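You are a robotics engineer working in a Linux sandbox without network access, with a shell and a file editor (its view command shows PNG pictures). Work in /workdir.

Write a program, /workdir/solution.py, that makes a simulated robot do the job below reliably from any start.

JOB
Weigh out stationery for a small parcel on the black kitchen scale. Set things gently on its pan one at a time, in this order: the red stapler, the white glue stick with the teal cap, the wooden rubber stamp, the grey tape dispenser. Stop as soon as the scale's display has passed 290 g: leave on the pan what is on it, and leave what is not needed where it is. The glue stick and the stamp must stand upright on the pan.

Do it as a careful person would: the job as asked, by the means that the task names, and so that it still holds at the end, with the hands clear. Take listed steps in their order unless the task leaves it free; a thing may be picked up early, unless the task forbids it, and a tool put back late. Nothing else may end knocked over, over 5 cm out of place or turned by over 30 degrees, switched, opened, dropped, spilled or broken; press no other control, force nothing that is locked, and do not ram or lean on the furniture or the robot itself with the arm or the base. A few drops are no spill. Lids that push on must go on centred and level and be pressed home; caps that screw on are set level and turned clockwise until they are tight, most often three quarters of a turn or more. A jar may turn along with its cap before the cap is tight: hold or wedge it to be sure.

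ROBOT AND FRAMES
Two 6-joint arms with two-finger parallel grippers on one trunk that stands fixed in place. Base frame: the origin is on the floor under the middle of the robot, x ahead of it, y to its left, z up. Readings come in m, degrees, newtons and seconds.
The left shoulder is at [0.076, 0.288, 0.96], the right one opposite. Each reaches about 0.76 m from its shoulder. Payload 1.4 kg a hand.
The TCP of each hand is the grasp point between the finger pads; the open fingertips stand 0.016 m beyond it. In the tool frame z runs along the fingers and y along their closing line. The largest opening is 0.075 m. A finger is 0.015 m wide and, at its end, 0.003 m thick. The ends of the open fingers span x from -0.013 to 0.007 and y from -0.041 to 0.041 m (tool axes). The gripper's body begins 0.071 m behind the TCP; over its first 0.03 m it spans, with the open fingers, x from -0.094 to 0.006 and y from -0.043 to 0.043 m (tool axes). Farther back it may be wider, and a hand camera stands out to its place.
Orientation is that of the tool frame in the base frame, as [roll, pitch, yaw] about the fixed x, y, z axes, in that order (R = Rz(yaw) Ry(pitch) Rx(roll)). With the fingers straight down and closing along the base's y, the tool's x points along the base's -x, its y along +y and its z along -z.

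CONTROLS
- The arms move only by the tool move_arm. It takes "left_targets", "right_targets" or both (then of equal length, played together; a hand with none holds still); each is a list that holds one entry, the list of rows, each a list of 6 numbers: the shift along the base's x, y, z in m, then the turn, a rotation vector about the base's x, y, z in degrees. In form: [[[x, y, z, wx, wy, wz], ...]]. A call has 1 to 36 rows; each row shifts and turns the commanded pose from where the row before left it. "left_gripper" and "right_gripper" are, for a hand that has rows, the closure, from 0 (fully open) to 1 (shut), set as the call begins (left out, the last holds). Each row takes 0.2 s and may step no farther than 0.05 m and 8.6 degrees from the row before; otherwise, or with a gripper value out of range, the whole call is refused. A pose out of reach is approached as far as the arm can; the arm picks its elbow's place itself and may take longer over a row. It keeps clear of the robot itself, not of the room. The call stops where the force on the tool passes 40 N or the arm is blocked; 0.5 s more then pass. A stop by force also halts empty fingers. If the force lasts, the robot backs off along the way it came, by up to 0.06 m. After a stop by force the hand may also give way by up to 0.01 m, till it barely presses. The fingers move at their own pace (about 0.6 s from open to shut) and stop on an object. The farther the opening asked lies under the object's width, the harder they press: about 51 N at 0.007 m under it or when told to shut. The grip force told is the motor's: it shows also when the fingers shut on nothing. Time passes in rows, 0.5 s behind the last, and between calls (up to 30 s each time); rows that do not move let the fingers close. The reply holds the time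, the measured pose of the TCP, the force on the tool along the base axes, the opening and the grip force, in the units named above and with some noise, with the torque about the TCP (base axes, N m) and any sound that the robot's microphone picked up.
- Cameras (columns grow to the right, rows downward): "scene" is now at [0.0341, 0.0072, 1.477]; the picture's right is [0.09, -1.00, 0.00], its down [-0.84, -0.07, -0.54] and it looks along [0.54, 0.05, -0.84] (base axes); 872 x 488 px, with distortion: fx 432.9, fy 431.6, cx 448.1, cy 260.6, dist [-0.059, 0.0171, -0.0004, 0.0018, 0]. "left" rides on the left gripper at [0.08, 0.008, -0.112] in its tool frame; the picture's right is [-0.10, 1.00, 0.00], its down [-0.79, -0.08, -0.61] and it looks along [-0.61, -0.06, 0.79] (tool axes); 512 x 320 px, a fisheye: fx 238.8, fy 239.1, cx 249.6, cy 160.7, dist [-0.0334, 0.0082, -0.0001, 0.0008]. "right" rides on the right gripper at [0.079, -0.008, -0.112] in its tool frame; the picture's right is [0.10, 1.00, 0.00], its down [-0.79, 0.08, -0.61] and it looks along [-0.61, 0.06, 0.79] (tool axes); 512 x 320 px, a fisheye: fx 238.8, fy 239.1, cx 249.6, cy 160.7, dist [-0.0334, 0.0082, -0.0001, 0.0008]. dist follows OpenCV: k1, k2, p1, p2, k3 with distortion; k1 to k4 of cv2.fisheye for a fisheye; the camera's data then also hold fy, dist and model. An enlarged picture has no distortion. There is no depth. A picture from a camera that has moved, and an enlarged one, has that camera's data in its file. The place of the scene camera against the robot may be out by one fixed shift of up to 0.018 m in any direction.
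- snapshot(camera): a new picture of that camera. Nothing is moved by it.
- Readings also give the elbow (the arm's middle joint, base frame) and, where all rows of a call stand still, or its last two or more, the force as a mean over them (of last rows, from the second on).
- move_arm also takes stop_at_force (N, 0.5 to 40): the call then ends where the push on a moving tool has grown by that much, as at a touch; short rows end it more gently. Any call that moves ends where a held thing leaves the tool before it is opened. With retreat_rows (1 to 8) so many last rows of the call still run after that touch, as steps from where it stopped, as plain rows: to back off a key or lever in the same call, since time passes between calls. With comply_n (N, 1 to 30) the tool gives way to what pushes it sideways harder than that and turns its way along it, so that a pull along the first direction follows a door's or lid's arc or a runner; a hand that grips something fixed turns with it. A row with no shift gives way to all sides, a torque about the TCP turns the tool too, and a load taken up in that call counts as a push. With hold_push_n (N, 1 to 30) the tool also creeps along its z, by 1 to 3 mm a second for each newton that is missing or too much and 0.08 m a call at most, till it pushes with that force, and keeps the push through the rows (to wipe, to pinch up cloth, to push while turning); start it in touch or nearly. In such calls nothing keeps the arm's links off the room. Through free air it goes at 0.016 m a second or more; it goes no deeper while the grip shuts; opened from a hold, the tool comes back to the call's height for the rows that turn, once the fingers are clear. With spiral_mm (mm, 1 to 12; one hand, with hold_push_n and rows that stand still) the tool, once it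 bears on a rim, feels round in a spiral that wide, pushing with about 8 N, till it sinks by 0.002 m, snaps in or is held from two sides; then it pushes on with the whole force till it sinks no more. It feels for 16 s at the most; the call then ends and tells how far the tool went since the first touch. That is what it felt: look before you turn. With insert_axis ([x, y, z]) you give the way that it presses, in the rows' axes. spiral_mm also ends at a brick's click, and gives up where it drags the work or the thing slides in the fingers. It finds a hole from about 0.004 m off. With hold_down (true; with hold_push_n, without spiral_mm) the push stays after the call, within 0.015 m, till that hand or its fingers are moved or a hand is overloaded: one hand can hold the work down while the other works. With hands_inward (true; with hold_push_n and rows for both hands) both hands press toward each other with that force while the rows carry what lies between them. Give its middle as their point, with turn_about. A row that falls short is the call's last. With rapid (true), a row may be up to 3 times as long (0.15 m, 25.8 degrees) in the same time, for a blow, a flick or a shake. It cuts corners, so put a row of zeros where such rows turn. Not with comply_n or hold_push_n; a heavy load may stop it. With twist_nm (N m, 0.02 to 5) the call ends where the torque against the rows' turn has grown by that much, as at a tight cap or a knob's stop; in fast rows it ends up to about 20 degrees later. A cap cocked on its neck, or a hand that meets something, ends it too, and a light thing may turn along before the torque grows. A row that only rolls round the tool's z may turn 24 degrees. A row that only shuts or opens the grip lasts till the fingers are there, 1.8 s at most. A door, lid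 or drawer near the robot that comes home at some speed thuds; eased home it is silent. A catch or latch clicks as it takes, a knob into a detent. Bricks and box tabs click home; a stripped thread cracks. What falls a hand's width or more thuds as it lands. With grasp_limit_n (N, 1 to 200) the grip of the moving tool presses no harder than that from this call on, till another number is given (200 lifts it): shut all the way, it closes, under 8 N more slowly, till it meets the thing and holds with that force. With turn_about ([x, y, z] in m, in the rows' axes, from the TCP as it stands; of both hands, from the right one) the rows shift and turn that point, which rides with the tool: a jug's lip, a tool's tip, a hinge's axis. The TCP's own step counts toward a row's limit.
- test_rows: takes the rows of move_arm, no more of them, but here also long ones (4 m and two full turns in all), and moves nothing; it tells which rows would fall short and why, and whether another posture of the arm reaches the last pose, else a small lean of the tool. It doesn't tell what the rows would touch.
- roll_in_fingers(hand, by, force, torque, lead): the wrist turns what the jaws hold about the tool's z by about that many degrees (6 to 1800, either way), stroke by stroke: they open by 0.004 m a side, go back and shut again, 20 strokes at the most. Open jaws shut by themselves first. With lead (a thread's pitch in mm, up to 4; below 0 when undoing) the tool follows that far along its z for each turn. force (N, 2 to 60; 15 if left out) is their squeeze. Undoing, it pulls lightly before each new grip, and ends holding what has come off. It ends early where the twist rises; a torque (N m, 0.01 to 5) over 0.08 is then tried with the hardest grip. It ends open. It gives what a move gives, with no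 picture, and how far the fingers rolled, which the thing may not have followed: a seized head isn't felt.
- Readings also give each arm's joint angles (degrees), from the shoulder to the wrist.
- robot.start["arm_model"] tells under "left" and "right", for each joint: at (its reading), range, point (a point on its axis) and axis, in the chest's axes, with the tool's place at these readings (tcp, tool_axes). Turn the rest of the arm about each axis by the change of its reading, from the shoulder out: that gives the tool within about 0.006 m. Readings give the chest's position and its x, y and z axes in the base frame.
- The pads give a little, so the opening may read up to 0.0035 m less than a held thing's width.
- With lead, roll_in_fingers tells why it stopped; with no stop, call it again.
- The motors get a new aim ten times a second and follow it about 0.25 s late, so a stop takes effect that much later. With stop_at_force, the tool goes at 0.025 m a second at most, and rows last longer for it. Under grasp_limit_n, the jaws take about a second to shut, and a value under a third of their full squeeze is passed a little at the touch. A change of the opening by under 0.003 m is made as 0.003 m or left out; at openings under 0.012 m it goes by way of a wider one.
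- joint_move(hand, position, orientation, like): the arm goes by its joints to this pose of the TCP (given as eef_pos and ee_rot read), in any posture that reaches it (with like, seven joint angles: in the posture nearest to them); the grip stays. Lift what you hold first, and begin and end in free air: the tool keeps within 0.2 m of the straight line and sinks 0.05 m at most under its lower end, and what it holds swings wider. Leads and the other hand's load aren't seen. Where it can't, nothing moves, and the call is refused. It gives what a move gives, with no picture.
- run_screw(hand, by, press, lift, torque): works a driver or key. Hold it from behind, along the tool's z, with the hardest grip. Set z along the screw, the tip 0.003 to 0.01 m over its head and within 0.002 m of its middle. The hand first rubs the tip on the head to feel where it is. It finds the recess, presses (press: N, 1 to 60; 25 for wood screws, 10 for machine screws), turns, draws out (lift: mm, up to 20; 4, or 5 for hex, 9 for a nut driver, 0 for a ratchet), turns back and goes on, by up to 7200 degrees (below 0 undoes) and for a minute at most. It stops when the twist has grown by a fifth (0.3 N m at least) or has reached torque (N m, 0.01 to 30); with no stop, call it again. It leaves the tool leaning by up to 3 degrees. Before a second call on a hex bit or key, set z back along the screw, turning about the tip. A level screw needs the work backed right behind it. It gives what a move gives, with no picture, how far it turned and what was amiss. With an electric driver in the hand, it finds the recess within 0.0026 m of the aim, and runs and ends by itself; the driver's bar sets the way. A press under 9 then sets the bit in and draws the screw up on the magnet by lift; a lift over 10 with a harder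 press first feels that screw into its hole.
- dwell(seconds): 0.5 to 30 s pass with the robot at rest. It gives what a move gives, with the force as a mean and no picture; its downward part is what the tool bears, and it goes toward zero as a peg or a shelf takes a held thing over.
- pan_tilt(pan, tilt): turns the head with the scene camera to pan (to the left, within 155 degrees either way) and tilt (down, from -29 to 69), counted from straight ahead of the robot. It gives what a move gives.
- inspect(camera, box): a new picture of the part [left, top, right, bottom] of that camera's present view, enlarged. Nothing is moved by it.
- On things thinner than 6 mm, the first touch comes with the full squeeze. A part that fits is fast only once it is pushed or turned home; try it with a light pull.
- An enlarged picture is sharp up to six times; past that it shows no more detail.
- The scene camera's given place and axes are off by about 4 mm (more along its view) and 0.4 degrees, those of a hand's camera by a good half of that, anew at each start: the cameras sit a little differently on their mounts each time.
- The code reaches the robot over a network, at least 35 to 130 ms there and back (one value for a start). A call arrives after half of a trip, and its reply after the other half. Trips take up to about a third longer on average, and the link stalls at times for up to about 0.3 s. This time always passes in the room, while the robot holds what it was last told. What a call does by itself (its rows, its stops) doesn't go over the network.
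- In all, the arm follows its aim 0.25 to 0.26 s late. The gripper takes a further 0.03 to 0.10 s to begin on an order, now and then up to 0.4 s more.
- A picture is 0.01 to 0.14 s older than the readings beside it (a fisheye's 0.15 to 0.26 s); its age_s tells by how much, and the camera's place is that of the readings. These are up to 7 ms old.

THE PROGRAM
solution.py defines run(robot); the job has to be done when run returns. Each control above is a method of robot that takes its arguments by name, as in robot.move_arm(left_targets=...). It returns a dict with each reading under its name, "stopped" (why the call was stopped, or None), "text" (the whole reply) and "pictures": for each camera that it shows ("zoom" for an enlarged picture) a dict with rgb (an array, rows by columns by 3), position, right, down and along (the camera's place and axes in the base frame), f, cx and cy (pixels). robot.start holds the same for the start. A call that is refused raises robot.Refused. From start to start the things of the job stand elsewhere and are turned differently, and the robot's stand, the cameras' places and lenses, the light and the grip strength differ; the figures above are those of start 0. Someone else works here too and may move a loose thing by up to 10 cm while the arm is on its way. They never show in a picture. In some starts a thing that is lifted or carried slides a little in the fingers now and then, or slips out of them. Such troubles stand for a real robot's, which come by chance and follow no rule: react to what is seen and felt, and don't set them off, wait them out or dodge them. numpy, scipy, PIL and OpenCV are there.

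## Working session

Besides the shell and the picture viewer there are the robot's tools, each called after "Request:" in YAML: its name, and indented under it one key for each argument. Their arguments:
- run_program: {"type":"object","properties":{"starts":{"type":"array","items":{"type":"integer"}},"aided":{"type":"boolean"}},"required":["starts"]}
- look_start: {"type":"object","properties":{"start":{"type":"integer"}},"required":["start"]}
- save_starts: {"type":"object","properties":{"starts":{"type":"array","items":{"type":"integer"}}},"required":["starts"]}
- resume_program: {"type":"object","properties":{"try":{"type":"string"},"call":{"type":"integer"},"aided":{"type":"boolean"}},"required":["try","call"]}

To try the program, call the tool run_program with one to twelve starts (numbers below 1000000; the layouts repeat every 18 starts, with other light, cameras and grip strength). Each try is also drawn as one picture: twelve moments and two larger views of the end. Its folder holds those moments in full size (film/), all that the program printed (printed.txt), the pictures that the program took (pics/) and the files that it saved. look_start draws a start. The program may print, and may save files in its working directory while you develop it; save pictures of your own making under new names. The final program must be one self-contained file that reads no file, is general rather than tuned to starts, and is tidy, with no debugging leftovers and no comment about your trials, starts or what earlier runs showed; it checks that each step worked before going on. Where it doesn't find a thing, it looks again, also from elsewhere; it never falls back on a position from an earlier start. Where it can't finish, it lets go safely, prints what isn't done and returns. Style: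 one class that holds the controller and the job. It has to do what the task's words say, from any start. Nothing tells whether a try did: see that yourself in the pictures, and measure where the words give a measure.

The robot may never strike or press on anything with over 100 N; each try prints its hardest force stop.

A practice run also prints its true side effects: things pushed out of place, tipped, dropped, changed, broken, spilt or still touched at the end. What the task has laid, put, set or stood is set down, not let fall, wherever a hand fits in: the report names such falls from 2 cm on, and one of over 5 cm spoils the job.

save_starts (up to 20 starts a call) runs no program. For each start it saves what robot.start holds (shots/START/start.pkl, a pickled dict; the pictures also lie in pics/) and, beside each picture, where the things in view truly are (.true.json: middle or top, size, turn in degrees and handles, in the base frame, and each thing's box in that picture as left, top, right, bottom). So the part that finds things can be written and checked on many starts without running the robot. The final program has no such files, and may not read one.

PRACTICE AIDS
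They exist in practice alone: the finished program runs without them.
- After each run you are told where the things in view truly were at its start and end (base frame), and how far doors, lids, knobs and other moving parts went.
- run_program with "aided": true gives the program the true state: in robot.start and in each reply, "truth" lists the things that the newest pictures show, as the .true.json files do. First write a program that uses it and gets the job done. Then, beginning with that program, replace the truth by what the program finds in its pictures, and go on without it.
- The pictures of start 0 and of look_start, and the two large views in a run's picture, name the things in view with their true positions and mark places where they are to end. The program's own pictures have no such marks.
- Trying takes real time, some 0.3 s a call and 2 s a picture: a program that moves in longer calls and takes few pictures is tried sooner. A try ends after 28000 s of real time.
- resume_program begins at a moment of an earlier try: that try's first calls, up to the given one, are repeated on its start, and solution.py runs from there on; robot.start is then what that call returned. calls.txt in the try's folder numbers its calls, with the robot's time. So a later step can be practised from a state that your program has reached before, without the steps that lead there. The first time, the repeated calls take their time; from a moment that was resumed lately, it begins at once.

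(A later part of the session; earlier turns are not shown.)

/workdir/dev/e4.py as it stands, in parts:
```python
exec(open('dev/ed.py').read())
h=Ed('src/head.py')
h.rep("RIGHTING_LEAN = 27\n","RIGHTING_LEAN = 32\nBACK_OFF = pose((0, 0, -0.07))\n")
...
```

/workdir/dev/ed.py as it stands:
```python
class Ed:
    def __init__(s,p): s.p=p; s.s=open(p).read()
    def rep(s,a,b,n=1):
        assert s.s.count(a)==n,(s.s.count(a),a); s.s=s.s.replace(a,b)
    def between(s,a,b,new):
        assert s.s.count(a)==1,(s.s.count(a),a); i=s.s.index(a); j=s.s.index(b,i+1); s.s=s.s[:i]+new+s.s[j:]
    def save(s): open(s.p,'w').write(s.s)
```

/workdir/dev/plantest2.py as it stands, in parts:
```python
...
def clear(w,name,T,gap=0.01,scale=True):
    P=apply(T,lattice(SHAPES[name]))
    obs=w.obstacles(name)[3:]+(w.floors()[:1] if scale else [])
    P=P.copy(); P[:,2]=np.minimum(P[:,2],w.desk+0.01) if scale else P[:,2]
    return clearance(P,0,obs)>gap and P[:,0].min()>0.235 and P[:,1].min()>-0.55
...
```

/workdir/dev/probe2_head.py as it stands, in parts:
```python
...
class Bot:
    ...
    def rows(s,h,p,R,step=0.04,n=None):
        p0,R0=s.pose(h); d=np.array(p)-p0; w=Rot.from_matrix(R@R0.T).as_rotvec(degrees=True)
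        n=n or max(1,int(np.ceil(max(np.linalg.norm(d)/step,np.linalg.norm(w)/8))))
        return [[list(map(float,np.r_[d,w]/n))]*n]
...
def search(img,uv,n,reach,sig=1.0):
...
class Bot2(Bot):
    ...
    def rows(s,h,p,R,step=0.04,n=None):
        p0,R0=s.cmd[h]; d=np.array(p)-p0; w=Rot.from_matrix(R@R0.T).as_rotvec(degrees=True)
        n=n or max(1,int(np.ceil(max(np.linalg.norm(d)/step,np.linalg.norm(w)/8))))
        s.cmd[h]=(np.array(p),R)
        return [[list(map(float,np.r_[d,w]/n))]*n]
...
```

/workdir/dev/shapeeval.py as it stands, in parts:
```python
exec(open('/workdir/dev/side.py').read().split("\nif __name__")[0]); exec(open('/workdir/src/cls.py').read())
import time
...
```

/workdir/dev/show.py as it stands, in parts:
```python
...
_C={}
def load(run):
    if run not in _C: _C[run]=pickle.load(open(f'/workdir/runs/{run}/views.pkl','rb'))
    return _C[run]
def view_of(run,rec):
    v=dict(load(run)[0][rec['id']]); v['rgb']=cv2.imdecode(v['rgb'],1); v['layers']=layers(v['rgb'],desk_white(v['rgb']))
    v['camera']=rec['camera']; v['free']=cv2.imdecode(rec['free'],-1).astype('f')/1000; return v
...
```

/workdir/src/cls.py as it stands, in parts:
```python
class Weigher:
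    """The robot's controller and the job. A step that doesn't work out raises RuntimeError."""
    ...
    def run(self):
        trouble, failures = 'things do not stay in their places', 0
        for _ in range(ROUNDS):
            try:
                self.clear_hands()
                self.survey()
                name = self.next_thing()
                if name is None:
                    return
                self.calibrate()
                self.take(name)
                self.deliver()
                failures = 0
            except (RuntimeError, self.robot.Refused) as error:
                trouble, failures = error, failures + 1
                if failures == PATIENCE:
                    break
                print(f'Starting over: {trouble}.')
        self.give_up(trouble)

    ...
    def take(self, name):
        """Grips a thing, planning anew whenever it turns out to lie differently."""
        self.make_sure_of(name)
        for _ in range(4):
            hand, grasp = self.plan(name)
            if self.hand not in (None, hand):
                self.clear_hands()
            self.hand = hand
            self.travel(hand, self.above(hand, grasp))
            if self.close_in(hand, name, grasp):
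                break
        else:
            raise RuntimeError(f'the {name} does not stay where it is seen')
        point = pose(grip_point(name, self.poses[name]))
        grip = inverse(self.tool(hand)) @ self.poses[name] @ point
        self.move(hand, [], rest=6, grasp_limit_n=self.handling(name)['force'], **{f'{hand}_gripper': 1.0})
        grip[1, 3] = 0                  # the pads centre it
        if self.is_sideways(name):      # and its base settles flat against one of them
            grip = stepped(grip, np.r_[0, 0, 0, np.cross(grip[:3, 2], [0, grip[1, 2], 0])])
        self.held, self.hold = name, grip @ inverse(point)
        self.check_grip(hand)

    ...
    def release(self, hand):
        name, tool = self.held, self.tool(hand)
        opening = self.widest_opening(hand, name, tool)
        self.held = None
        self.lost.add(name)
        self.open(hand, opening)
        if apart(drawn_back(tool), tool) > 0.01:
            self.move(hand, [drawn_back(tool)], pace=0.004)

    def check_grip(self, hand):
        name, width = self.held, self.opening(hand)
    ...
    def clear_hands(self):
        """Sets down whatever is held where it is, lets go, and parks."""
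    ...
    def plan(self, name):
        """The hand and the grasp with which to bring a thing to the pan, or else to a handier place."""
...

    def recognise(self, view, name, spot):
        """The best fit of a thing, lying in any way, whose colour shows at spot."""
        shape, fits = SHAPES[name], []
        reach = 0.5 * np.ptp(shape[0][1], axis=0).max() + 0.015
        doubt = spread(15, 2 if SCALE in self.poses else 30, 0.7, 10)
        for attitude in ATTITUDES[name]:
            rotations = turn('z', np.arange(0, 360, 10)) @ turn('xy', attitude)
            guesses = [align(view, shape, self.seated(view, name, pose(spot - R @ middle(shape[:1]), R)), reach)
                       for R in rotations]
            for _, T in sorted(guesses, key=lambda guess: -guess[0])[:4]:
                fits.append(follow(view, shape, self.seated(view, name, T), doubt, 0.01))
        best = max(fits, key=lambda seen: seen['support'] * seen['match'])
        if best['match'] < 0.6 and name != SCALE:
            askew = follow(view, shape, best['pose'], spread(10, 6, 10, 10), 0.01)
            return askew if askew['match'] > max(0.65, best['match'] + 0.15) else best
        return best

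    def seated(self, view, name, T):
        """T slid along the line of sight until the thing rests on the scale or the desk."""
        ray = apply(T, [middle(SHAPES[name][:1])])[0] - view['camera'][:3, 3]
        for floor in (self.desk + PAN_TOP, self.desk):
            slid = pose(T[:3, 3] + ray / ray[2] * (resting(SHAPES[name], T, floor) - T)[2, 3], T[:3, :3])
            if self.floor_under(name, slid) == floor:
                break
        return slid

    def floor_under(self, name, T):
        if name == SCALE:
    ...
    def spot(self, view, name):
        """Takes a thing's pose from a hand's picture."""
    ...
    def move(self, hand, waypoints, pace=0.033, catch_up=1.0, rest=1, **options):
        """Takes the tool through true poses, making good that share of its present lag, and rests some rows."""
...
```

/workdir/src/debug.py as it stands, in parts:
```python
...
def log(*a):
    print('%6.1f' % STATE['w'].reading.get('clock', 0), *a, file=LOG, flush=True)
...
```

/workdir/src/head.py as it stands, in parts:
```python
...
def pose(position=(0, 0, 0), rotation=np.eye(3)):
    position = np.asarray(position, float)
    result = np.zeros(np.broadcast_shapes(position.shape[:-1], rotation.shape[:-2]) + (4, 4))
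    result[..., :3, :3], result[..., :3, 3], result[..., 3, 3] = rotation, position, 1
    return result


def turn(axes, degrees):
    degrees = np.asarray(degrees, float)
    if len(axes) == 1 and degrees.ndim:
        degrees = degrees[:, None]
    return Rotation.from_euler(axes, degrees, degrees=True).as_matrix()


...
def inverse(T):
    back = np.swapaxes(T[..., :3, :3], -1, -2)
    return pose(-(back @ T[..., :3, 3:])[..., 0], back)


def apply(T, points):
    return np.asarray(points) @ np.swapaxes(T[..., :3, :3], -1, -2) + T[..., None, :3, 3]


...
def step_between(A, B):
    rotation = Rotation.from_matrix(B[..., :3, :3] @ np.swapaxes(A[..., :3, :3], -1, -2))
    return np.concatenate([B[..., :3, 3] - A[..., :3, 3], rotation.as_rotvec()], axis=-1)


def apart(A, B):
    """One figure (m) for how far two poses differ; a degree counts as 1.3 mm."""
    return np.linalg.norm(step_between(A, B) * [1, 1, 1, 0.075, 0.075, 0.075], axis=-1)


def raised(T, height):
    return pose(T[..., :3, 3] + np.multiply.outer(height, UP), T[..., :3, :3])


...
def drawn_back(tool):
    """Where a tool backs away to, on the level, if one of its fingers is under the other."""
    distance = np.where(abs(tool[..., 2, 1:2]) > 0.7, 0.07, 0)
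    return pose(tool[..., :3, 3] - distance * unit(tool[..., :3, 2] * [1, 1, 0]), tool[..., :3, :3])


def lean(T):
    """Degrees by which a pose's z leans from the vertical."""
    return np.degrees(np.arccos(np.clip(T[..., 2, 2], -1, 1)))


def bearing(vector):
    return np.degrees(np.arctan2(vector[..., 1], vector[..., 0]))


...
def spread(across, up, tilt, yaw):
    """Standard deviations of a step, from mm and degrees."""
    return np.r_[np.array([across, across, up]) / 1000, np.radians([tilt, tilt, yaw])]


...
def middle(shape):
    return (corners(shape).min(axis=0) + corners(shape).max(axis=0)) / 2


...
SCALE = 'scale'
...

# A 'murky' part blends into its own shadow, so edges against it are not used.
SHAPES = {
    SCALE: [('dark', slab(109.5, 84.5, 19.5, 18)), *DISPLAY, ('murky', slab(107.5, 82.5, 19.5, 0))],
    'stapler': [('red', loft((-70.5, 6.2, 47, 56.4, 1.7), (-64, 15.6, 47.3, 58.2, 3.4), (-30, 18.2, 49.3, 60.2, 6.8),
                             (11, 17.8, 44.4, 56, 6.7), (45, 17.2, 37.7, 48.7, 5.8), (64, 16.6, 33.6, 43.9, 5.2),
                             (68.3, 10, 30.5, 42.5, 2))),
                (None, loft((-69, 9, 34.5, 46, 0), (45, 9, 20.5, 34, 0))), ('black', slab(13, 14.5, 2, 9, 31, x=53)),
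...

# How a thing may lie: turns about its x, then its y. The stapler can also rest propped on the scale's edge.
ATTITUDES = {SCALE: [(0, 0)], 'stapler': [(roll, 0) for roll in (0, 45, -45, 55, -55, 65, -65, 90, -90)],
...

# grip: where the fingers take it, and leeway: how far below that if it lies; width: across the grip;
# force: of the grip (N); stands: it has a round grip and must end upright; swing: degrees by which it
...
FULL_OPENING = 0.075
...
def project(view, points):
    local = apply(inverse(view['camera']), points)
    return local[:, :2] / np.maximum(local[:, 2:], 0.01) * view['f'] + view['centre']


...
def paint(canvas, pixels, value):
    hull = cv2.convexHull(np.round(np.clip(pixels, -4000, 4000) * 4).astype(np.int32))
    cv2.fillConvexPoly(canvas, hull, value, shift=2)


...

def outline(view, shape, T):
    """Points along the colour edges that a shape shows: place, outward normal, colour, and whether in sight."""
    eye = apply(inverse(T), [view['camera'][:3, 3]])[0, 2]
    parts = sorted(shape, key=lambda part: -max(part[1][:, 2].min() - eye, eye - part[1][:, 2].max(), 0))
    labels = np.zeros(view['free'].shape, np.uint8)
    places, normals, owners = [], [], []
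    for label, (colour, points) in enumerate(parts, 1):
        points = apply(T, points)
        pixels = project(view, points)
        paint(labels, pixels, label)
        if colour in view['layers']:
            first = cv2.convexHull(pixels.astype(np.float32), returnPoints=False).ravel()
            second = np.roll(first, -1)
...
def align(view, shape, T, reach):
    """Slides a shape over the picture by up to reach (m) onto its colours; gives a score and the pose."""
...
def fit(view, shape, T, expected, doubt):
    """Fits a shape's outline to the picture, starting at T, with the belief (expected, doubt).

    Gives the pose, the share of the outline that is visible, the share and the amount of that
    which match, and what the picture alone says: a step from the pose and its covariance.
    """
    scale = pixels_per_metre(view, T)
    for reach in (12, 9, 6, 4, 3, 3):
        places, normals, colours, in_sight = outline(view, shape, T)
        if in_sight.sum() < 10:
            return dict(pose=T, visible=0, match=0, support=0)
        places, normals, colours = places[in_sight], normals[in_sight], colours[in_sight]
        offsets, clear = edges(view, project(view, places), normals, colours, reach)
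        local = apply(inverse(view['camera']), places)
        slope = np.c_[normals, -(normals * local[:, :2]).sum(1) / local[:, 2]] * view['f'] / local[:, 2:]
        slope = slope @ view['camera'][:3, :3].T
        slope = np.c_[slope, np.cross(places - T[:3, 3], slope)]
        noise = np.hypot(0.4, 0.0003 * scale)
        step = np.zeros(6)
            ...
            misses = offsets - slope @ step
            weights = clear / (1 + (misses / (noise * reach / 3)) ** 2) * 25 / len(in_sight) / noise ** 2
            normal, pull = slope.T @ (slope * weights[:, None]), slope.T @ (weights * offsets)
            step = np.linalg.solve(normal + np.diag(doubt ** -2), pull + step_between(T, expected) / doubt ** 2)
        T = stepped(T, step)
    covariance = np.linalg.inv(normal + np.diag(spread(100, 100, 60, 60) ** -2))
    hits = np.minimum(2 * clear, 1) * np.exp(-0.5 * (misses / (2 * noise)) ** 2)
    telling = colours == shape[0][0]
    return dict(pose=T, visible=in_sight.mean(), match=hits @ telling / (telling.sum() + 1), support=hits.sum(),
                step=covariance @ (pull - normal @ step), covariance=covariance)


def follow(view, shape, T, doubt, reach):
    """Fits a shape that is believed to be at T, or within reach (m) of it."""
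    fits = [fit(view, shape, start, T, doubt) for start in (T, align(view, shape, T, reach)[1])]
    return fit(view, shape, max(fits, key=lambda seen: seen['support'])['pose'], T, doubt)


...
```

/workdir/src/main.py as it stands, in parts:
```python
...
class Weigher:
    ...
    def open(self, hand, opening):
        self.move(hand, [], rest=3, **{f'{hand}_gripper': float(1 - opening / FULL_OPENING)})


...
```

```bash
cd /workdir; cat > dev/rule.py <<'E'
import pickle,numpy as np,sys
np.set_printoptions(precision=2,suppress=True,linewidth=200)
D=sum((pickle.load(open(f'dev/cands{k}.pkl','rb')) for k in (0,1)),[])
def good(o,c): return abs(c['lean']-o['tilt'])<8 and abs(c['dy'])<7 and np.hypot(*c['e'])<13
def show(c): return '%3d%s m%.2f s%3.0f sd%3.0f iou%.2f k%.2f a%.1f l%3.0f dy%4.0f e%s'%(c['roll'],c['kind'],c['m'],c['s'],c['sd'],*c['reg'],c['lean'],c['dy'],np.round(c['e']))
if __name__=='__main__':
  for o in D:
    if o['tilt']<3 or not any(good(o,c) for c in o['C']): 
        if o['tilt']>=3: print('NOGOOD',o['run'],o['id'],o['tilt'])
        continue
    g=max((c for c in o['C'] if good(o,c)),key=lambda c:c['m']*c['reg'][0]*c['reg'][1]); b=max((c for c in o['C'] if not good(o,c) and (abs(c['lean']-o['tilt'])>15 or abs(c['dy'])>30)),key=lambda c:c['m']*c['reg'][0]*c['reg'][1])
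    print(o['run'][:3],o['run'][9:],o['id'],o['name'][0],o['tilt'],'|',show(g),'|',show(b))
E
python3 dev/rule.py
```

```text
018 2163 70 s 20.0 | -20a m0.86 s130 sd149 iou0.94 k0.86 a0.7 l 23 dy  -0 e[-4.  2.] |  20a m0.80 s120 sd127 iou0.94 k0.78 a0.8 l 30 dy 173 e[-7.  7.]
018 2179 109 s 61.0 | -65a m0.93 s 79 sd131 iou0.84 k0.92 a1.1 l 67 dy   1 e[-1.  1.] | -90t m0.76 s 64 sd 76 iou0.76 k0.83 a1.8 l 90 dy  -1 e[ 4. -1.]
018 2182 66 s 91.0 | -90a m0.93 s 79 sd139 iou0.82 k0.96 a1.7 l 92 dy   1 e[-2.  2.] | -65a m0.55 s 83 sd 90 iou0.84 k0.91 a0.9 l 67 dy  -3 e[-12.   6.]
018 2191 74 r 91.0 |  90a m0.91 s 80 sd108 iou0.79 k0.80 a1.1 l 94 dy   1 e[2. 2.] |  45a m0.73 s110 sd130 iou0.90 k0.69 a1.3 l 74 dy  -2 e[-3.  0.]
018 2208 63 s 91.0 | -90a m0.93 s 78 sd141 iou0.80 k0.95 a1.4 l 93 dy  -0 e[-3.  3.] | -45a m0.67 s101 sd141 iou0.77 k0.96 a1.0 l 69 dy  -0 e[4. 1.]
021 2182 77 r 91.0 | -65a m0.78 s117 sd133 iou0.89 k0.89 a1.3 l 87 dy  -1 e[-3.  2.] |  55a m0.77 s116 sd121 iou0.89 k0.62 a1.3 l 90 dy 166 e[-0.  1.]
NOGOOD 021_start2191 65 91.0
021 2208 62 s 91.0 | -90a m0.93 s 79 sd142 iou0.80 k0.95 a1.4 l 92 dy   0 e[-2.  2.] | -55a m0.63 s 95 sd132 iou0.82 k0.94 a1.0 l 71 dy   1 e[-6.  4.]
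021 2208 110 r 91.0 | -65a m0.84 s 87 sd137 iou0.89 k0.81 a1.4 l 87 dy  -0 e[-4.  3.] |  90a m0.77 s117 sd124 iou0.89 k0.37 a1.3 l 90 dy 167 e[-1.  2.]
022 2193 61 s 20.0 | -45a m0.87 s132 sd151 iou0.94 k0.85 a0.7 l 22 dy   1 e[-2.  1.] |  55a m0.81 s122 sd131 iou0.94 k0.84 a0.7 l 29 dy 174 e[-2.  6.]
022 2202 62 s 17.0 | -20a m0.90 s136 sd147 iou0.94 k0.83 a0.8 l 20 dy  -0 e[-0.  3.] | -45a m0.84 s127 sd139 iou0.94 k0.74 a0.7 l 18 dy-176 e[-4. -1.]
022 2207 63 s 91.0 | -90a m0.94 s 78 sd134 iou0.83 k0.96 a1.7 l 92 dy  -0 e[-3.  1.] | -55a m0.65 s 99 sd109 iou0.77 k0.97 a0.9 l 61 dy  -1 e[-4.  2.]
025 340042 5 s 43.0 |  45t m0.93 s141 sd214 iou0.96 k0.86 a0.5 l 45 dy   0 e[-1. -2.] |   0a m0.83 s125 sd137 iou0.95 k0.67 a0.6 l 51 dy-170 e[ 3. -1.]
026 2167 123 s 91.0 | -90t m0.94 s 76 sd149 iou0.83 k0.90 a1.5 l 90 dy  -0 e[ 1. -3.] | -45a m0.75 s113 sd155 iou0.89 k0.94 a1.1 l 57 dy   2 e[-6.  0.]
018 2179 66 s 91.0 | -90t m0.90 s 78 sd138 iou0.82 k0.96 a1.5 l 90 dy  -1 e[-2.  2.] | -55a m0.63 s 96 sd108 iou0.75 k0.95 a0.9 l 67 dy  -0 e[5. 1.]
018 2182 105 s 91.0 | -65a m0.94 s 79 sd 94 iou0.82 k0.95 a1.7 l 86 dy   0 e[-3.  2.] | -55t m0.67 s102 sd111 iou0.82 k0.95 a0.9 l 54 dy   1 e[-5.  4.]
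018 2191 64 s 91.0 |  90a m0.94 s 77 sd126 iou0.82 k0.92 a1.3 l 91 dy   1 e[2. 2.] |  55a m0.72 s108 sd136 iou0.89 k0.93 a1.1 l 65 dy  -2 e[-7.  2.]
018 2191 131 s 91.0 |  90a m0.95 s 78 sd127 iou0.82 k0.94 a1.3 l 90 dy   1 e[2. 2.] |  55a m0.74 s112 sd136 iou0.87 k0.95 a1.1 l 62 dy  -1 e[-5.  1.]
021 2179 65 s 91.0 | -90t m0.92 s 80 sd141 iou0.81 k0.95 a1.4 l 90 dy  -1 e[-2.  2.] | -55a m0.58 s 87 sd102 iou0.84 k0.93 a0.9 l 69 dy  -1 e[-7.  5.]
NOGOOD 021_start2182 66 91.0
021 2182 79 r 91.0 | -90t m0.69 s 89 sd113 iou0.79 k0.89 a2.0 l 90 dy  -0 e[-3.  4.] |  90a m0.66 s100 sd105 iou0.89 k0.79 a1.5 l 88 dy 165 e[2. 2.]
021 2191 97 s 91.0 |  90a m0.95 s 78 sd126 iou0.81 k0.94 a1.4 l 90 dy   1 e[2. 2.] |  55a m0.74 s112 sd149 iou0.88 k0.96 a1.1 l 61 dy  -1 e[-6.  2.]
021 2208 101 s 91.0 | -90t m0.91 s 78 sd137 iou0.81 k0.97 a1.4 l 90 dy   0 e[-2.  2.] | -65a m0.67 s102 sd120 iou0.77 k0.97 a1.0 l 67 dy   1 e[4. 2.]
022 2184 63 s 16.0 |  45a m0.91 s137 sd147 iou0.94 k0.94 a0.8 l 18 dy  -0 e[2. 2.] | -45a m0.83 s126 sd138 iou0.94 k0.86 a0.8 l 16 dy-176 e[-4. -1.]
022 2186 63 s 91.0 |  90t m0.94 s 77 sd130 iou0.82 k0.93 a1.2 l 90 dy   1 e[1. 2.] |  55a m0.74 s111 sd127 iou0.89 k0.94 a1.1 l 66 dy  -1 e[-7.  3.]
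022 2208 61 s 91.0 | -90a m0.92 s 79 sd142 iou0.80 k0.95 a1.3 l 92 dy  -1 e[-2.  2.] | -65a m0.67 s101 sd136 iou0.77 k0.96 a1.0 l 71 dy  -1 e[4. 1.]
025 340042 62 s 58.0 |   0a m0.87 s132 sd199 iou0.95 k0.88 a0.8 l 59 dy   0 e[-1. -1.] |   0a m0.78 s118 sd123 iou0.95 k0.65 a0.8 l 61 dy-168 e[ 3. -1.]
026 2167 70 s 57.0 | -45a m0.91 s137 sd185 iou0.92 k0.90 a0.8 l 60 dy   0 e[ 5. -3.] |  55a m0.86 s129 sd139 iou0.92 k0.79 a0.8 l 61 dy 168 e[-5. -1.]
026 2167 140 r 91.0 | -65a m0.89 s 74 sd120 iou0.78 k0.86 a1.7 l 89 dy   1 e[ 2. -1.] |  90a m0.81 s 69 sd 82 iou0.76 k0.53 a2.8 l 76 dy 167 e[-6.  3.]
```

```bash
cd /workdir; cat > dev/rule2.py <<'E'
exec(open('dev/rule.py').read().split("\nif __name__")[0])
sc=lambda c:c['m']**2*c['vis']
g=[(max(c['m'] for c in o['C'] if c['kind']=='a')-max(c['m'] for c in o['C'] if c['kind']=='t' and c['roll']==0), max(c['m'] for c in o['C'] if c['kind']=='t' and c['roll']!=0)-max(c['m'] for c in o['C'] if c['kind']=='t' and c['roll']==0)) for o in D if o['tilt']<3]
print('upright: askew gain',np.sort(np.array(g)[:,0])[-6:],'other tight',np.sort(np.array(g)[:,1])[-6:])
for atts in ((0,55,-55,90,-90),(0,45,-45,90,-90),(0,20,-20,55,-55,90,-90),(0,90,-90)):
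  for top in (1,4,8,12,99):
    for margin in (0.06,):
        bad=[]; errs=[]
        for o in D:
            if o['tilt']>=3 and not any(good(o,c) for c in o['C']): continue
            P=[(t,a) for t,a in zip(o['C'][::2],o['C'][1::2]) if t['roll'] in atts]; P.sort(key=lambda p:-sc(p[0]))
            b=P[0][0]; a=max((p[1] for p in P[:top]),key=sc); c=a if a['m']>max(0.65,b['m']+margin) else b
            if not good(o,c) or (o['tilt']<3 and c['lean']>1): bad.append('%s#%d%s t%.0f l%.0f dy%.0f'%(o['run'][9:],o['id'],o['name'][0],o['tilt'],c['lean'],c['dy']))
        print(atts,top,margin,len(bad),bad[:5])
E
python3 dev/rule2.py | cut -c1-220
```

```text
upright: askew gain [0.01 0.01 0.01 0.01 0.02 0.09] other tight [-0.15 -0.15 -0.15 -0.15 -0.14 -0.14]
(0, 55, -55, 90, -90) 1 0.06 4 ['2163#70s t20 l98 dy9', '2193#61s t20 l97 dy10', '2202#62s t17 l106 dy-3', '2184#63s t16 l104 dy-3']
(0, 55, -55, 90, -90) 4 0.06 4 ['2163#70s t20 l98 dy9', '2193#61s t20 l97 dy10', '2202#62s t17 l106 dy-3', '2184#63s t16 l104 dy-3']
(0, 55, -55, 90, -90) 8 0.06 3 ['2163#70s t20 l98 dy9', '2187#97s t0 l132 dy7', '2193#61s t20 l97 dy10']
(0, 55, -55, 90, -90) 12 0.06 2 ['2163#70s t20 l98 dy9', '2187#97s t0 l134 dy7']
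(0, 55, -55, 90, -90) 99 0.06 2 ['2163#70s t20 l98 dy9', '2187#97s t0 l134 dy7']
(0, 45, -45, 90, -90) 1 0.06 4 ['2163#70s t20 l98 dy9', '2193#61s t20 l97 dy10', '2202#62s t17 l106 dy-3', '2184#63s t16 l104 dy-3']
(0, 45, -45, 90, -90) 4 0.06 4 ['2163#70s t20 l98 dy9', '2193#61s t20 l97 dy10', '2202#62s t17 l106 dy-3', '2184#63s t16 l104 dy-3']
(0, 45, -45, 90, -90) 8 0.06 1 ['2163#70s t20 l98 dy9']
(0, 45, -45, 90, -90) 12 0.06 2 ['2163#70s t20 l98 dy9', '2187#97s t0 l132 dy7']
(0, 45, -45, 90, -90) 99 0.06 2 ['2163#70s t20 l98 dy9', '2187#97s t0 l134 dy7']
(0, 20, -20, 55, -55, 90, -90) 1 0.06 2 ['2202#62s t17 l106 dy-3', '2184#63s t16 l104 dy-3']
(0, 20, -20, 55, -55, 90, -90) 4 0.06 3 ['2193#61s t20 l97 dy10', '2202#62s t17 l106 dy-3', '2184#63s t16 l104 dy-3']
(0, 20, -20, 55, -55, 90, -90) 8 0.06 2 ['2163#70s t20 l98 dy9', '2193#61s t20 l97 dy10']
(0, 20, -20, 55, -55, 90, -90) 12 0.06 2 ['2163#70s t20 l98 dy9', '2193#61s t20 l97 dy10']
(0, 20, -20, 55, -55, 90, -90) 99 0.06 2 ['2163#70s t20 l98 dy9', '2187#97s t0 l134 dy7']
(0, 90, -90) 1 0.06 6 ['2163#70s t20 l98 dy9', '2193#61s t20 l97 dy10', '2202#62s t17 l106 dy-3', '2184#63s t16 l104 dy-3', '340042#62s t58 l90 dy19']
(0, 90, -90) 4 0.06 5 ['2163#70s t20 l98 dy9', '2193#61s t20 l97 dy10', '2202#62s t17 l106 dy-3', '2184#63s t16 l104 dy-3', '340042#62s t58 l62 dy-168']
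(0, 90, -90) 8 0.06 2 ['2163#70s t20 l98 dy9', '2187#97s t0 l132 dy7']
(0, 90, -90) 12 0.06 2 ['2163#70s t20 l98 dy9', '2187#97s t0 l134 dy7']
(0, 90, -90) 99 0.06 2 ['2163#70s t20 l98 dy9', '2187#97s t0 l134 dy7']
```

```bash
cd /workdir; cat > dev/rule2.py <<'E'
exec(open('dev/rule.py').read().split("\nif __name__")[0])
for nm,sc in (('m2k',lambda c:c['m']**2*c['vis']*c['reg'][1]),('m*iou*k',lambda c:c['m']*c['vis']*c['reg'][1]*c['reg'][0]),('m2*iou*k',lambda c:c['m']**2*c['vis']*c['reg'][1]*c['reg'][0]),('sd*m2',lambda c:c['sd']*c['m']**2),('sd*m3',lambda c:c['sd']*c['m']**3),('s*m4',lambda c:c['s']*c['m']**4),('s*m3',lambda c:c['s']*c['m']**3)):
 for atts in ((0,55,-55,90,-90),(0,20,-20,55,-55,90,-90)):
  for top in (4,'each',99):
    for margin in (1.15,):
        bad=[]; errs=[]
        for o in D:
            if o['tilt']>=3 and not any(good(o,c) for c in o['C']): continue
            P=[(t,a) for t,a in zip(o['C'][::2],o['C'][1::2]) if t['roll'] in atts]; P.sort(key=lambda p:-sc(p[0]))
            Q=[next(p for p in P if p[0]['roll']==r) for r in atts] if top=='each' else P[:top]
            b=P[0][0]; a=max((p[1] for p in Q),key=sc); c=a if a['m']>0.65 and sc(a)>margin*sc(b) else b
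            if not good(o,c) or (o['tilt']<3 and c['lean']>1): bad.append('%s#%d%s t%.0f l%.0f dy%.0f'%(o['run'][9:],o['id'],o['name'][0],o['tilt'],c['lean'],c['dy']))
        print(nm,len(atts),top,len(bad),bad[:4])
E
python3 dev/rule2.py | cut -c1-150
```

```text
m2k 5 4 4 ['2163#70s t20 l98 dy9', '2193#61s t20 l97 dy10', '2202#62s t17 l90 dy-4', '2184#63s t16 l104 dy-3']
m2k 5 each 0 []
m2k 5 99 0 []
m2k 7 4 1 ['2184#63s t16 l104 dy-3']
m2k 7 each 0 []
m2k 7 99 0 []
m*iou*k 5 4 1 ['2202#62s t17 l17 dy-175']
m*iou*k 5 each 0 []
m*iou*k 5 99 0 []
m*iou*k 7 4 0 []
m*iou*k 7 each 0 []
m*iou*k 7 99 0 []
m2*iou*k 5 4 1 ['2202#62s t17 l90 dy-4']
m2*iou*k 5 each 0 []
m2*iou*k 5 99 0 []
m2*iou*k 7 4 0 []
m2*iou*k 7 each 0 []
m2*iou*k 7 99 0 []
sd*m2 5 4 6 ['2163#70s t20 l98 dy9', '2182#77r t91 l89 dy166', '2208#110r t91 l90 dy167', '2193#61s t20 l97 dy10']
sd*m2 5 each 1 ['2208#110r t91 l90 dy167']
sd*m2 5 99 1 ['2208#110r t91 l91 dy167']
sd*m2 7 4 2 ['2182#77r t91 l89 dy166', '2208#110r t91 l90 dy167']
sd*m2 7 each 1 ['2208#110r t91 l90 dy167']
sd*m2 7 99 1 ['2208#110r t91 l91 dy167']
sd*m3 5 4 4 ['2163#70s t20 l98 dy9', '2193#61s t20 l97 dy10', '2202#62s t17 l106 dy-3', '2184#63s t16 l104 dy-3']
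sd*m3 5 each 0 []
sd*m3 5 99 1 ['2208#110r t91 l91 dy167']
sd*m3 7 4 1 ['2184#63s t16 l104 dy-3']
sd*m3 7 each 0 []
sd*m3 7 99 1 ['2208#110r t91 l91 dy167']
s*m4 5 4 4 ['2163#70s t20 l98 dy9', '2193#61s t20 l97 dy10', '2202#62s t17 l106 dy-3', '2184#63s t16 l104 dy-3']
s*m4 5 each 2 ['2163#70s t20 l30 dy173', '2193#61s t20 l29 dy174']
s*m4 5 99 0 []
s*m4 7 4 1 ['2184#63s t16 l104 dy-3']
s*m4 7 each 0 []
s*m4 7 99 0 []
s*m3 5 4 5 ['2163#70s t20 l98 dy9', '2208#110r t91 l90 dy167', '2193#61s t20 l97 dy10', '2202#62s t17 l106 dy-3']
s*m3 5 each 4 ['2163#70s t20 l30 dy173', '2182#77r t91 l90 dy166', '2208#110r t91 l90 dy167', '2193#61s t20 l29 dy174']
s*m3 5 99 1 ['2208#110r t91 l90 dy167']
s*m3 7 4 2 ['2208#110r t91 l90 dy167', '2184#63s t16 l16 dy-176']
s*m3 7 each 2 ['2182#77r t91 l90 dy166', '2208#110r t91 l90 dy167']
s*m3 7 99 1 ['2208#110r t91 l90 dy167']
```

```bash
cd /workdir; python3 - <<'E'
exec(open('dev/ed.py').read())
h=Ed('src/head.py')
h.rep("# A 'murky' part blends into its own shadow, so edges against it are not used.",
"""# A 'murky' part blends into its own shadow, so edges against it are not used.
# A 'black' part has no reliable edges of its own; it only has to look dark.""")
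h.between("# How a thing may lie","# grip: where","""# How a thing may lie: turns about its x, then its y. The stapler can also rest aslant on the scale's edge.
ATTITUDES = {SCALE: [(0, 0)], 'stapler': [(roll, 0) for roll in (0, 20, -20, 55, -55, 90, -90)],
             'glue stick': [(0, 0), (90, 0)], 'rubber stamp': [(0, 0), (90, 0), (0, 112)], 'tape dispenser': [(0, 0)]}

""")
h.rep('''def outline(view, shape, T):
    """Points along the colour edges that a shape shows: place, outward normal, colour, and whether in sight."""
    eye = apply(inverse(T), [view['camera'][:3, 3]])[0, 2]
    parts = sorted(shape, key=lambda part: -max(part[1][:, 2].min() - eye, eye - part[1][:, 2].max(), 0))
''','''def back_to_front(view, shape, T):
    eye = apply(inverse(T), [view['camera'][:3, 3]])[0, 2]
    return sorted(shape, key=lambda part: -max(part[1][:, 2].min() - eye, eye - part[1][:, 2].max(), 0))


def darkness(view, shape, T):
    """The share of a shape's black parts that looks dark; near 1 where they hardly show."""
    black = np.zeros(view['free'].shape, np.float32)
    for colour, points in back_to_front(view, shape, T):
        paint(black, project(view, apply(T, points)), float(colour == 'black'))
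    return (np.vdot(black, view['layers']['dark'][..., 1]) + 50) / (black.sum() + 50)


def outline(view, shape, T):
    """Points along the colour edges that a shape shows: place, outward normal, colour, and whether in sight."""
    parts = back_to_front(view, shape, T)
''')
h.rep('''    Gives the pose, the share of the outline that is visible, the share and the amount of that
    which match, and what the picture alone says: a step from the pose and its covariance.
''','''    Gives the pose; the share of the outline that is visible; the share of its visible main colour that matches;
    the share of all of it that does; and what the picture alone says: a step from the pose and its covariance.
''')
h.rep('''match=hits @ telling / (telling.sum() + 1), support=hits.sum(),
                step=covariance''','''match=hits @ telling / (telling.sum() + 1), support=hits.sum(), share=hits.sum()/len(in_sight),
                step=covariance''')
h.rep("match=0, support=0)","match=0, support=0, share=0)")
h.save()
c=Ed('src/cls.py')
c.between("    def recognise(self","    def seated(",'''    def recognise(self, view, name, spot):
        """The best fit of a thing, lying in any way, whose colour shows at spot."""
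        shape, fits = SHAPES[name], []
        reach = 0.5 * np.ptp(shape[0][1], axis=0).max() + 0.015
        doubt = spread(15, 2 if SCALE in self.poses else 30, 0.7, 10)

        def merit(seen):
            return seen['share'] * seen['match'] * darkness(view, shape, seen['pose'])

        def refit(T, doubt):
            return follow(view, shape, self.seated(view, name, T), doubt, 0.01)

        for attitude in ATTITUDES[name]:
            rotations = turn('z', np.arange(0, 360, 10)) @ turn('xy', attitude)
            guesses = [align(view, shape, self.seated(view, name, pose(spot - R @ middle(shape[:1]), R)), reach)
                       for R in rotations]
            guesses.sort(key=lambda guess: -guess[0])
            fits.append(max((refit(T, doubt) for _, T in guesses[:4]), key=merit))
        best = max(fits, key=merit)
        if name == SCALE:
            return best
        doubt = spread(10, 4, 10, 10)
        askew = max((refit(refit(seen['pose'], doubt)['pose'], doubt) for seen in fits), key=merit)
        self.both = best, askew, merit(best), merit(askew)
        return askew if askew['match'] > 0.65 and merit(askew) > 1.15 * merit(best) else best

''')
c.rep('''            hand, grasp = self.plan(name)
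            if self.hand not in (None, hand):
                self.clear_hands()
            self.hand = hand
''','''            self.clear_hands()
            hand, grasp = self.plan(name)
            self.hand = hand
''')
c.rep('''        if apart(drawn_back(tool), tool) > 0.01:
            self.move(hand, [drawn_back(tool)], pace=0.004)
''','''        if apart(drawn_back(tool), tool) > 0.01:
            wide = raised(tool, (FULL_OPENING - opening) / 2)       # the lower finger stays where it is
            self.move(hand, [wide, drawn_back(wide)], pace=0.004, **{f'{hand}_gripper': 0.0})
''')
c.save()
E
cat > dev/replay.py <<'E'
exec(open('/workdir/dev/side.py').read().split("\nif __name__")[0]); exec(open('/workdir/src/cls.py').read())
import re,time
w=Weigher.__new__(Weigher); w.lost=set(); w.held=None; part=int(sys.argv[1]); rows=[]
for f in sorted(sum((glob.glob(f'runs/{p}*/views.pkl') for p in sys.argv[2:]),[]))[part::2]:
    run=f.split('/')[1]; log=open(f'runs/{run}/log.txt').read().split('\n'); V,R=load(run)
    for r in R:
        if 'spot' not in r or run=='026_start2167' and r['id']>150: continue
        k=next(k for k,l in enumerate(log) if 'recognise #%d %s'%(r['id'],r['what']) in l)
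        t=re.search(r'find .* vs truth \[(.*?)\] yaw (\S+) tilt (\S+)',log[k+1])
        v=view_of(run,r); w.poses=dict(v['poses']); w.desk=v['desk']; w.both=None
        s=w.recognise(v,r['what'],r['spot'])
        rows.append(dict(run=run,id=r['id'],cam=v['name'],what=r['what'],tilt=float(t.group(3)) if t and t.group(3)!='None' else None,dyaw=float(t.group(2)) if t else None,old=r['pose'],om=r['match'],new=s,both=w.both))
    _C.clear()
pickle.dump(rows,open(f'dev/replay{part}.pkl','wb'))
E
time (python3 dev/replay.py 0 01[1-9] 02 & python3 dev/replay.py 1 01[1-9] 02; wait) 2>&1 | tail -5
```

```text
real	7m28.481s
user	14m19.355s
sys	0m4.137s
```

```bash
cd /workdir; cat > dev/replay_rep.py <<'E'
exec(open('/workdir/src/head.py').read())
import pickle,collections
np.set_printoptions(precision=2,suppress=True,linewidth=200)
R=sum((pickle.load(open(f'dev/replay{k}.pkl','rb')) for k in (0,1)),[])
st=collections.defaultdict(list)
for r in R:
    n=r['new']; T=n['pose']; d=step_between(r['old'],T); sh=np.linalg.norm(apply(T,[middle(SHAPES[r['what']])])-apply(r['old'],[middle(SHAPES[r['what']])]))*1000
    ask=r['both'] and n is not r['both'][0] and n['pose'] is not r['both'][0]['pose']
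    ratio=r['both'][3]/max(r['both'][2],1e-6) if r['both'] else 0
    if r['om']>0.5: st[r['what']].append((r['om'],n['match'],bool(ask),ratio))
    dy=(bearing(T[:3,0])-bearing(r['old'][:3,0])+180)%360-180
    if r['what'] in (SCALE,'glue stick'): dy=0 if r['what']!=SCALE else dy
    if r['what']=='rubber stamp': dy=(dy+90)%180-90
    if max(r['om'],n['match'])>0.5 and (ask or sh>8 or abs(lean(T)-lean(r['old']))>4 or abs(dy)>8):
        print(r['run'],r['id'],r['cam'],r['what'],'truth',r['tilt'],r['dyaw'],'old m%.2f l%.0f'%(r['om'],lean(r['old'])),'new m%.2f v%.2f l%.0f dy%.0f shift %.0f'%(n['match'],n['visible'],lean(T),dy,sh),'ASKEW %.2f'%ratio if ask else '')
for k,v in st.items(): v=np.array(v); print(k,len(v),v.mean(0),np.sort(v[:,3])[-8:])
E
python3 dev/replay_rep.py | cut -c1-150
```

```text
011_start508 151 scene stapler truth None None old m0.86 l0 new m0.90 v0.55 l20 dy-4 shift 7 
011_start508 152 scene stapler truth None None old m0.83 l0 new m0.88 v0.55 l20 dy-4 shift 7 
013_start1005 7 scene stapler truth None None old m0.71 l0 new m0.83 v1.00 l8 dy-1 shift 7 ASKEW 1.19
014_start2163 67 scene stapler truth 91.0 -1.0 old m0.68 l83 new m0.92 v1.00 l90 dy1 shift 4 
014_start2163 123 scene stapler truth 91.0 1.0 old m0.72 l101 new m0.92 v1.00 l95 dy-0 shift 6 ASKEW 1.37
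014_start2163 201 scene tape dispenser truth None None old m0.64 l0 new m0.69 v0.10 l1 dy3 shift 2 ASKEW 1.16
014_start2163 253 left glue stick truth 0.0 -4.0 old m0.78 l0 new m0.77 v0.91 l7 dy0 shift 3 ASKEW 1.45
015_start2163 418 scene stapler truth 91.0 -1.0 old m0.76 l84 new m0.95 v1.00 l90 dy1 shift 3 
015_start2207 72 scene stapler truth 91.0 -0.0 old m0.73 l86 new m0.92 v1.00 l90 dy0 shift 2 
016_start2163 67 scene stapler truth 22.0 173.0 old m0.75 l28 new m0.85 v1.00 l25 dy-174 shift 20 ASKEW 1.26
016_start2196 222 scene rubber stamp truth 89.0 -1.0 old m0.71 l90 new m0.78 v1.00 l87 dy1 shift 4 ASKEW 1.20
017_start2182 94 scene stapler truth None None old m0.66 l71 new m0.64 v0.75 l54 dy-169 shift 12 
018_start2179 109 scene stapler truth 61.0 1.0 old m0.72 l73 new m0.91 v1.00 l68 dy0 shift 4 ASKEW 1.50
018_start2208 63 scene stapler truth 91.0 0.0 old m0.75 l95 new m0.91 v1.00 l90 dy-1 shift 3 
021_start2182 77 right stapler truth 91.0 -1.0 old m0.73 l82 new m0.84 v1.00 l90 dy0 shift 10 ASKEW 1.24
021_start2208 62 scene stapler truth 91.0 1.0 old m0.73 l97 new m0.91 v1.00 l90 dy-1 shift 5 
022_start2202 62 scene stapler truth 17.0 1.0 old m0.89 l17 new m0.90 v1.00 l20 dy-1 shift 16 ASKEW 1.27
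022_start2208 61 scene stapler truth 91.0 0.0 old m0.74 l97 new m0.88 v1.00 l90 dy-1 shift 5 
026_start2180 11 scene tape dispenser truth None None old m0.67 l0 new m0.72 v1.00 l5 dy-1 shift 3 ASKEW 1.16
011_start609 8 scene glue stick truth None None old m0.73 l1 new m0.90 v1.00 l4 dy0 shift 1 ASKEW 1.58
013_start1010 11 scene tape dispenser truth None None old m0.68 l0 new m0.76 v1.00 l5 dy-1 shift 3 ASKEW 1.24
013_start1010 76 scene stapler truth None None old m0.86 l0 new m0.93 v1.00 l9 dy-4 shift 7 ASKEW 1.25
014_start2182 196 scene rubber stamp truth None None old m0.65 l90 new m0.77 v1.00 l102 dy27 shift 8 ASKEW 1.39
014_start2216 11 scene tape dispenser truth None None old m0.70 l0 new m0.76 v1.00 l5 dy-1 shift 3 ASKEW 1.19
015_start2182 111 left stapler truth 91.0 2.0 old m0.89 l108 new m0.55 v0.89 l55 dy-2 shift 48 
015_start2182 122 left stapler truth 91.0 1.0 old m0.89 l107 new m0.91 v0.71 l103 dy-1 shift 9 ASKEW 1.81
015_start2182 132 left stapler truth 91.0 2.0 old m0.84 l108 new m0.74 v0.74 l80 dy-4 shift 32 ASKEW 1.45
015_start2182 161 left stapler truth 91.0 2.0 old m0.89 l109 new m0.72 v0.72 l81 dy-4 shift 33 ASKEW 1.20
015_start2182 172 left stapler truth 91.0 1.0 old m0.90 l108 new m0.92 v0.68 l96 dy-1 shift 29 ASKEW 1.90
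015_start2182 183 left stapler truth 91.0 167.0 old m0.84 l105 new m0.92 v0.74 l99 dy-167 shift 17 ASKEW 2.05
015_start2182 193 left stapler truth 91.0 1.0 old m0.86 l108 new m0.92 v0.76 l98 dy-1 shift 22 ASKEW 1.99
015_start2182 203 left stapler truth 91.0 1.0 old m0.90 l107 new m0.92 v0.73 l105 dy-1 shift 8 ASKEW 1.86
015_start2182 213 left stapler truth 91.0 1.0 old m0.88 l109 new m0.89 v0.75 l98 dy-0 shift 25 ASKEW 2.06
015_start2182 223 left stapler truth 91.0 1.0 old m0.88 l108 new m0.90 v0.74 l104 dy-1 shift 8 ASKEW 2.24
015_start2182 233 left stapler truth 91.0 1.0 old m0.89 l108 new m0.93 v0.73 l104 dy-1 shift 10 ASKEW 1.99
015_start2182 243 left stapler truth 91.0 1.0 old m0.90 l108 new m0.92 v0.74 l103 dy-1 shift 9 ASKEW 1.79
015_start2182 253 left stapler truth 91.0 167.0 old m0.85 l106 new m0.91 v0.72 l102 dy-167 shift 16 ASKEW 1.86
015_start2216 11 scene tape dispenser truth None None old m0.70 l0 new m0.76 v1.00 l5 dy-1 shift 3 ASKEW 1.19
016_start2182 247 scene stapler truth None None old m0.82 l0 new m0.86 v0.57 l20 dy-4 shift 7 
016_start2182 248 scene stapler truth None None old m0.82 l0 new m0.87 v0.57 l20 dy-4 shift 7 
016_start2228 72 scene stapler truth 17.0 1.0 old m0.86 l15 new m0.89 v1.00 l19 dy-1 shift 17 ASKEW 1.42
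018_start2163 70 scene stapler truth 20.0 174.0 old m0.76 l26 new m0.86 v1.00 l24 dy-174 shift 19 ASKEW 1.20
018_start2182 66 scene stapler truth 91.0 0.0 old m0.67 l85 new m0.92 v1.00 l90 dy0 shift 3 
018_start2182 105 scene stapler truth 91.0 -2.0 old m0.78 l75 new m0.93 v1.00 l90 dy2 shift 7 
018_start2191 64 scene stapler truth 91.0 -1.0 old m0.77 l85 new m0.91 v1.00 l90 dy1 shift 1 
018_start2191 74 right stapler truth 91.0 -1.0 old m0.72 l96 new m0.93 v1.00 l95 dy2 shift 9 ASKEW 1.20
018_start2191 131 scene stapler truth 91.0 -166.0 old m0.73 l85 new m0.92 v1.00 l90 dy167 shift 4 
021_start2191 97 scene stapler truth 91.0 -1.0 old m0.78 l83 new m0.91 v1.00 l90 dy2 shift 1 
022_start2184 63 scene stapler truth 16.0 1.0 old m0.89 l15 new m0.91 v1.00 l17 dy-1 shift 13 ASKEW 1.53
022_start2193 61 scene stapler truth 20.0 174.0 old m0.76 l23 new m0.92 v1.00 l97 dy-164 shift 14 ASKEW 1.29
022_start2207 63 scene stapler truth 91.0 -1.0 old m0.74 l84 new m0.92 v1.00 l90 dy0 shift 3 
025_start340042 5 scene stapler truth 43.0 0.0 old m0.89 l45 new m0.94 v1.00 l46 dy0 shift 5 ASKEW 1.66
026_start2167 70 scene stapler truth 57.0 -0.0 old m0.84 l56 new m0.91 v1.00 l60 dy0 shift 3 ASKEW 1.17
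026_start2167 123 scene stapler truth 91.0 2.0 old m0.71 l55 new m0.94 v1.00 l90 dy-2 shift 16 
026_start2167 140 right stapler truth 91.0 -0.0 old m0.54 l90 new m0.91 v1.00 l91 dy1 shift 11 ASKEW 1.16
026_start2188 10 scene tape dispenser truth None None old m0.64 l1 new m0.71 v1.00 l14 dy-0 shift 31 ASKEW 1.21
026_start2188 11 scene tape dispenser truth None None old m0.72 l1 new m0.77 v1.00 l2 dy0 shift 5 ASKEW 1.17
scale 75 [0.94 0.94 0.   0.  ] [0. 0. 0. 0. 0. 0. 0. 0.]
stapler 264 [0.84 0.9  0.1  1.07] [1.86 1.86 1.9  1.99 1.99 2.05 2.06 2.24]
glue stick 129 [0.91 0.91 0.02 1.02] [1.05 1.05 1.05 1.05 1.06 1.06 1.45 1.58]
rubber stamp 127 [0.88 0.88 0.02 1.01] [1.05 1.05 1.05 1.05 1.05 1.06 1.2  1.39]
tape dispenser 125 [0.67 0.67 0.06 1.03] [1.17 1.19 1.19 1.21 1.21 1.21 1.24 1.44]
```

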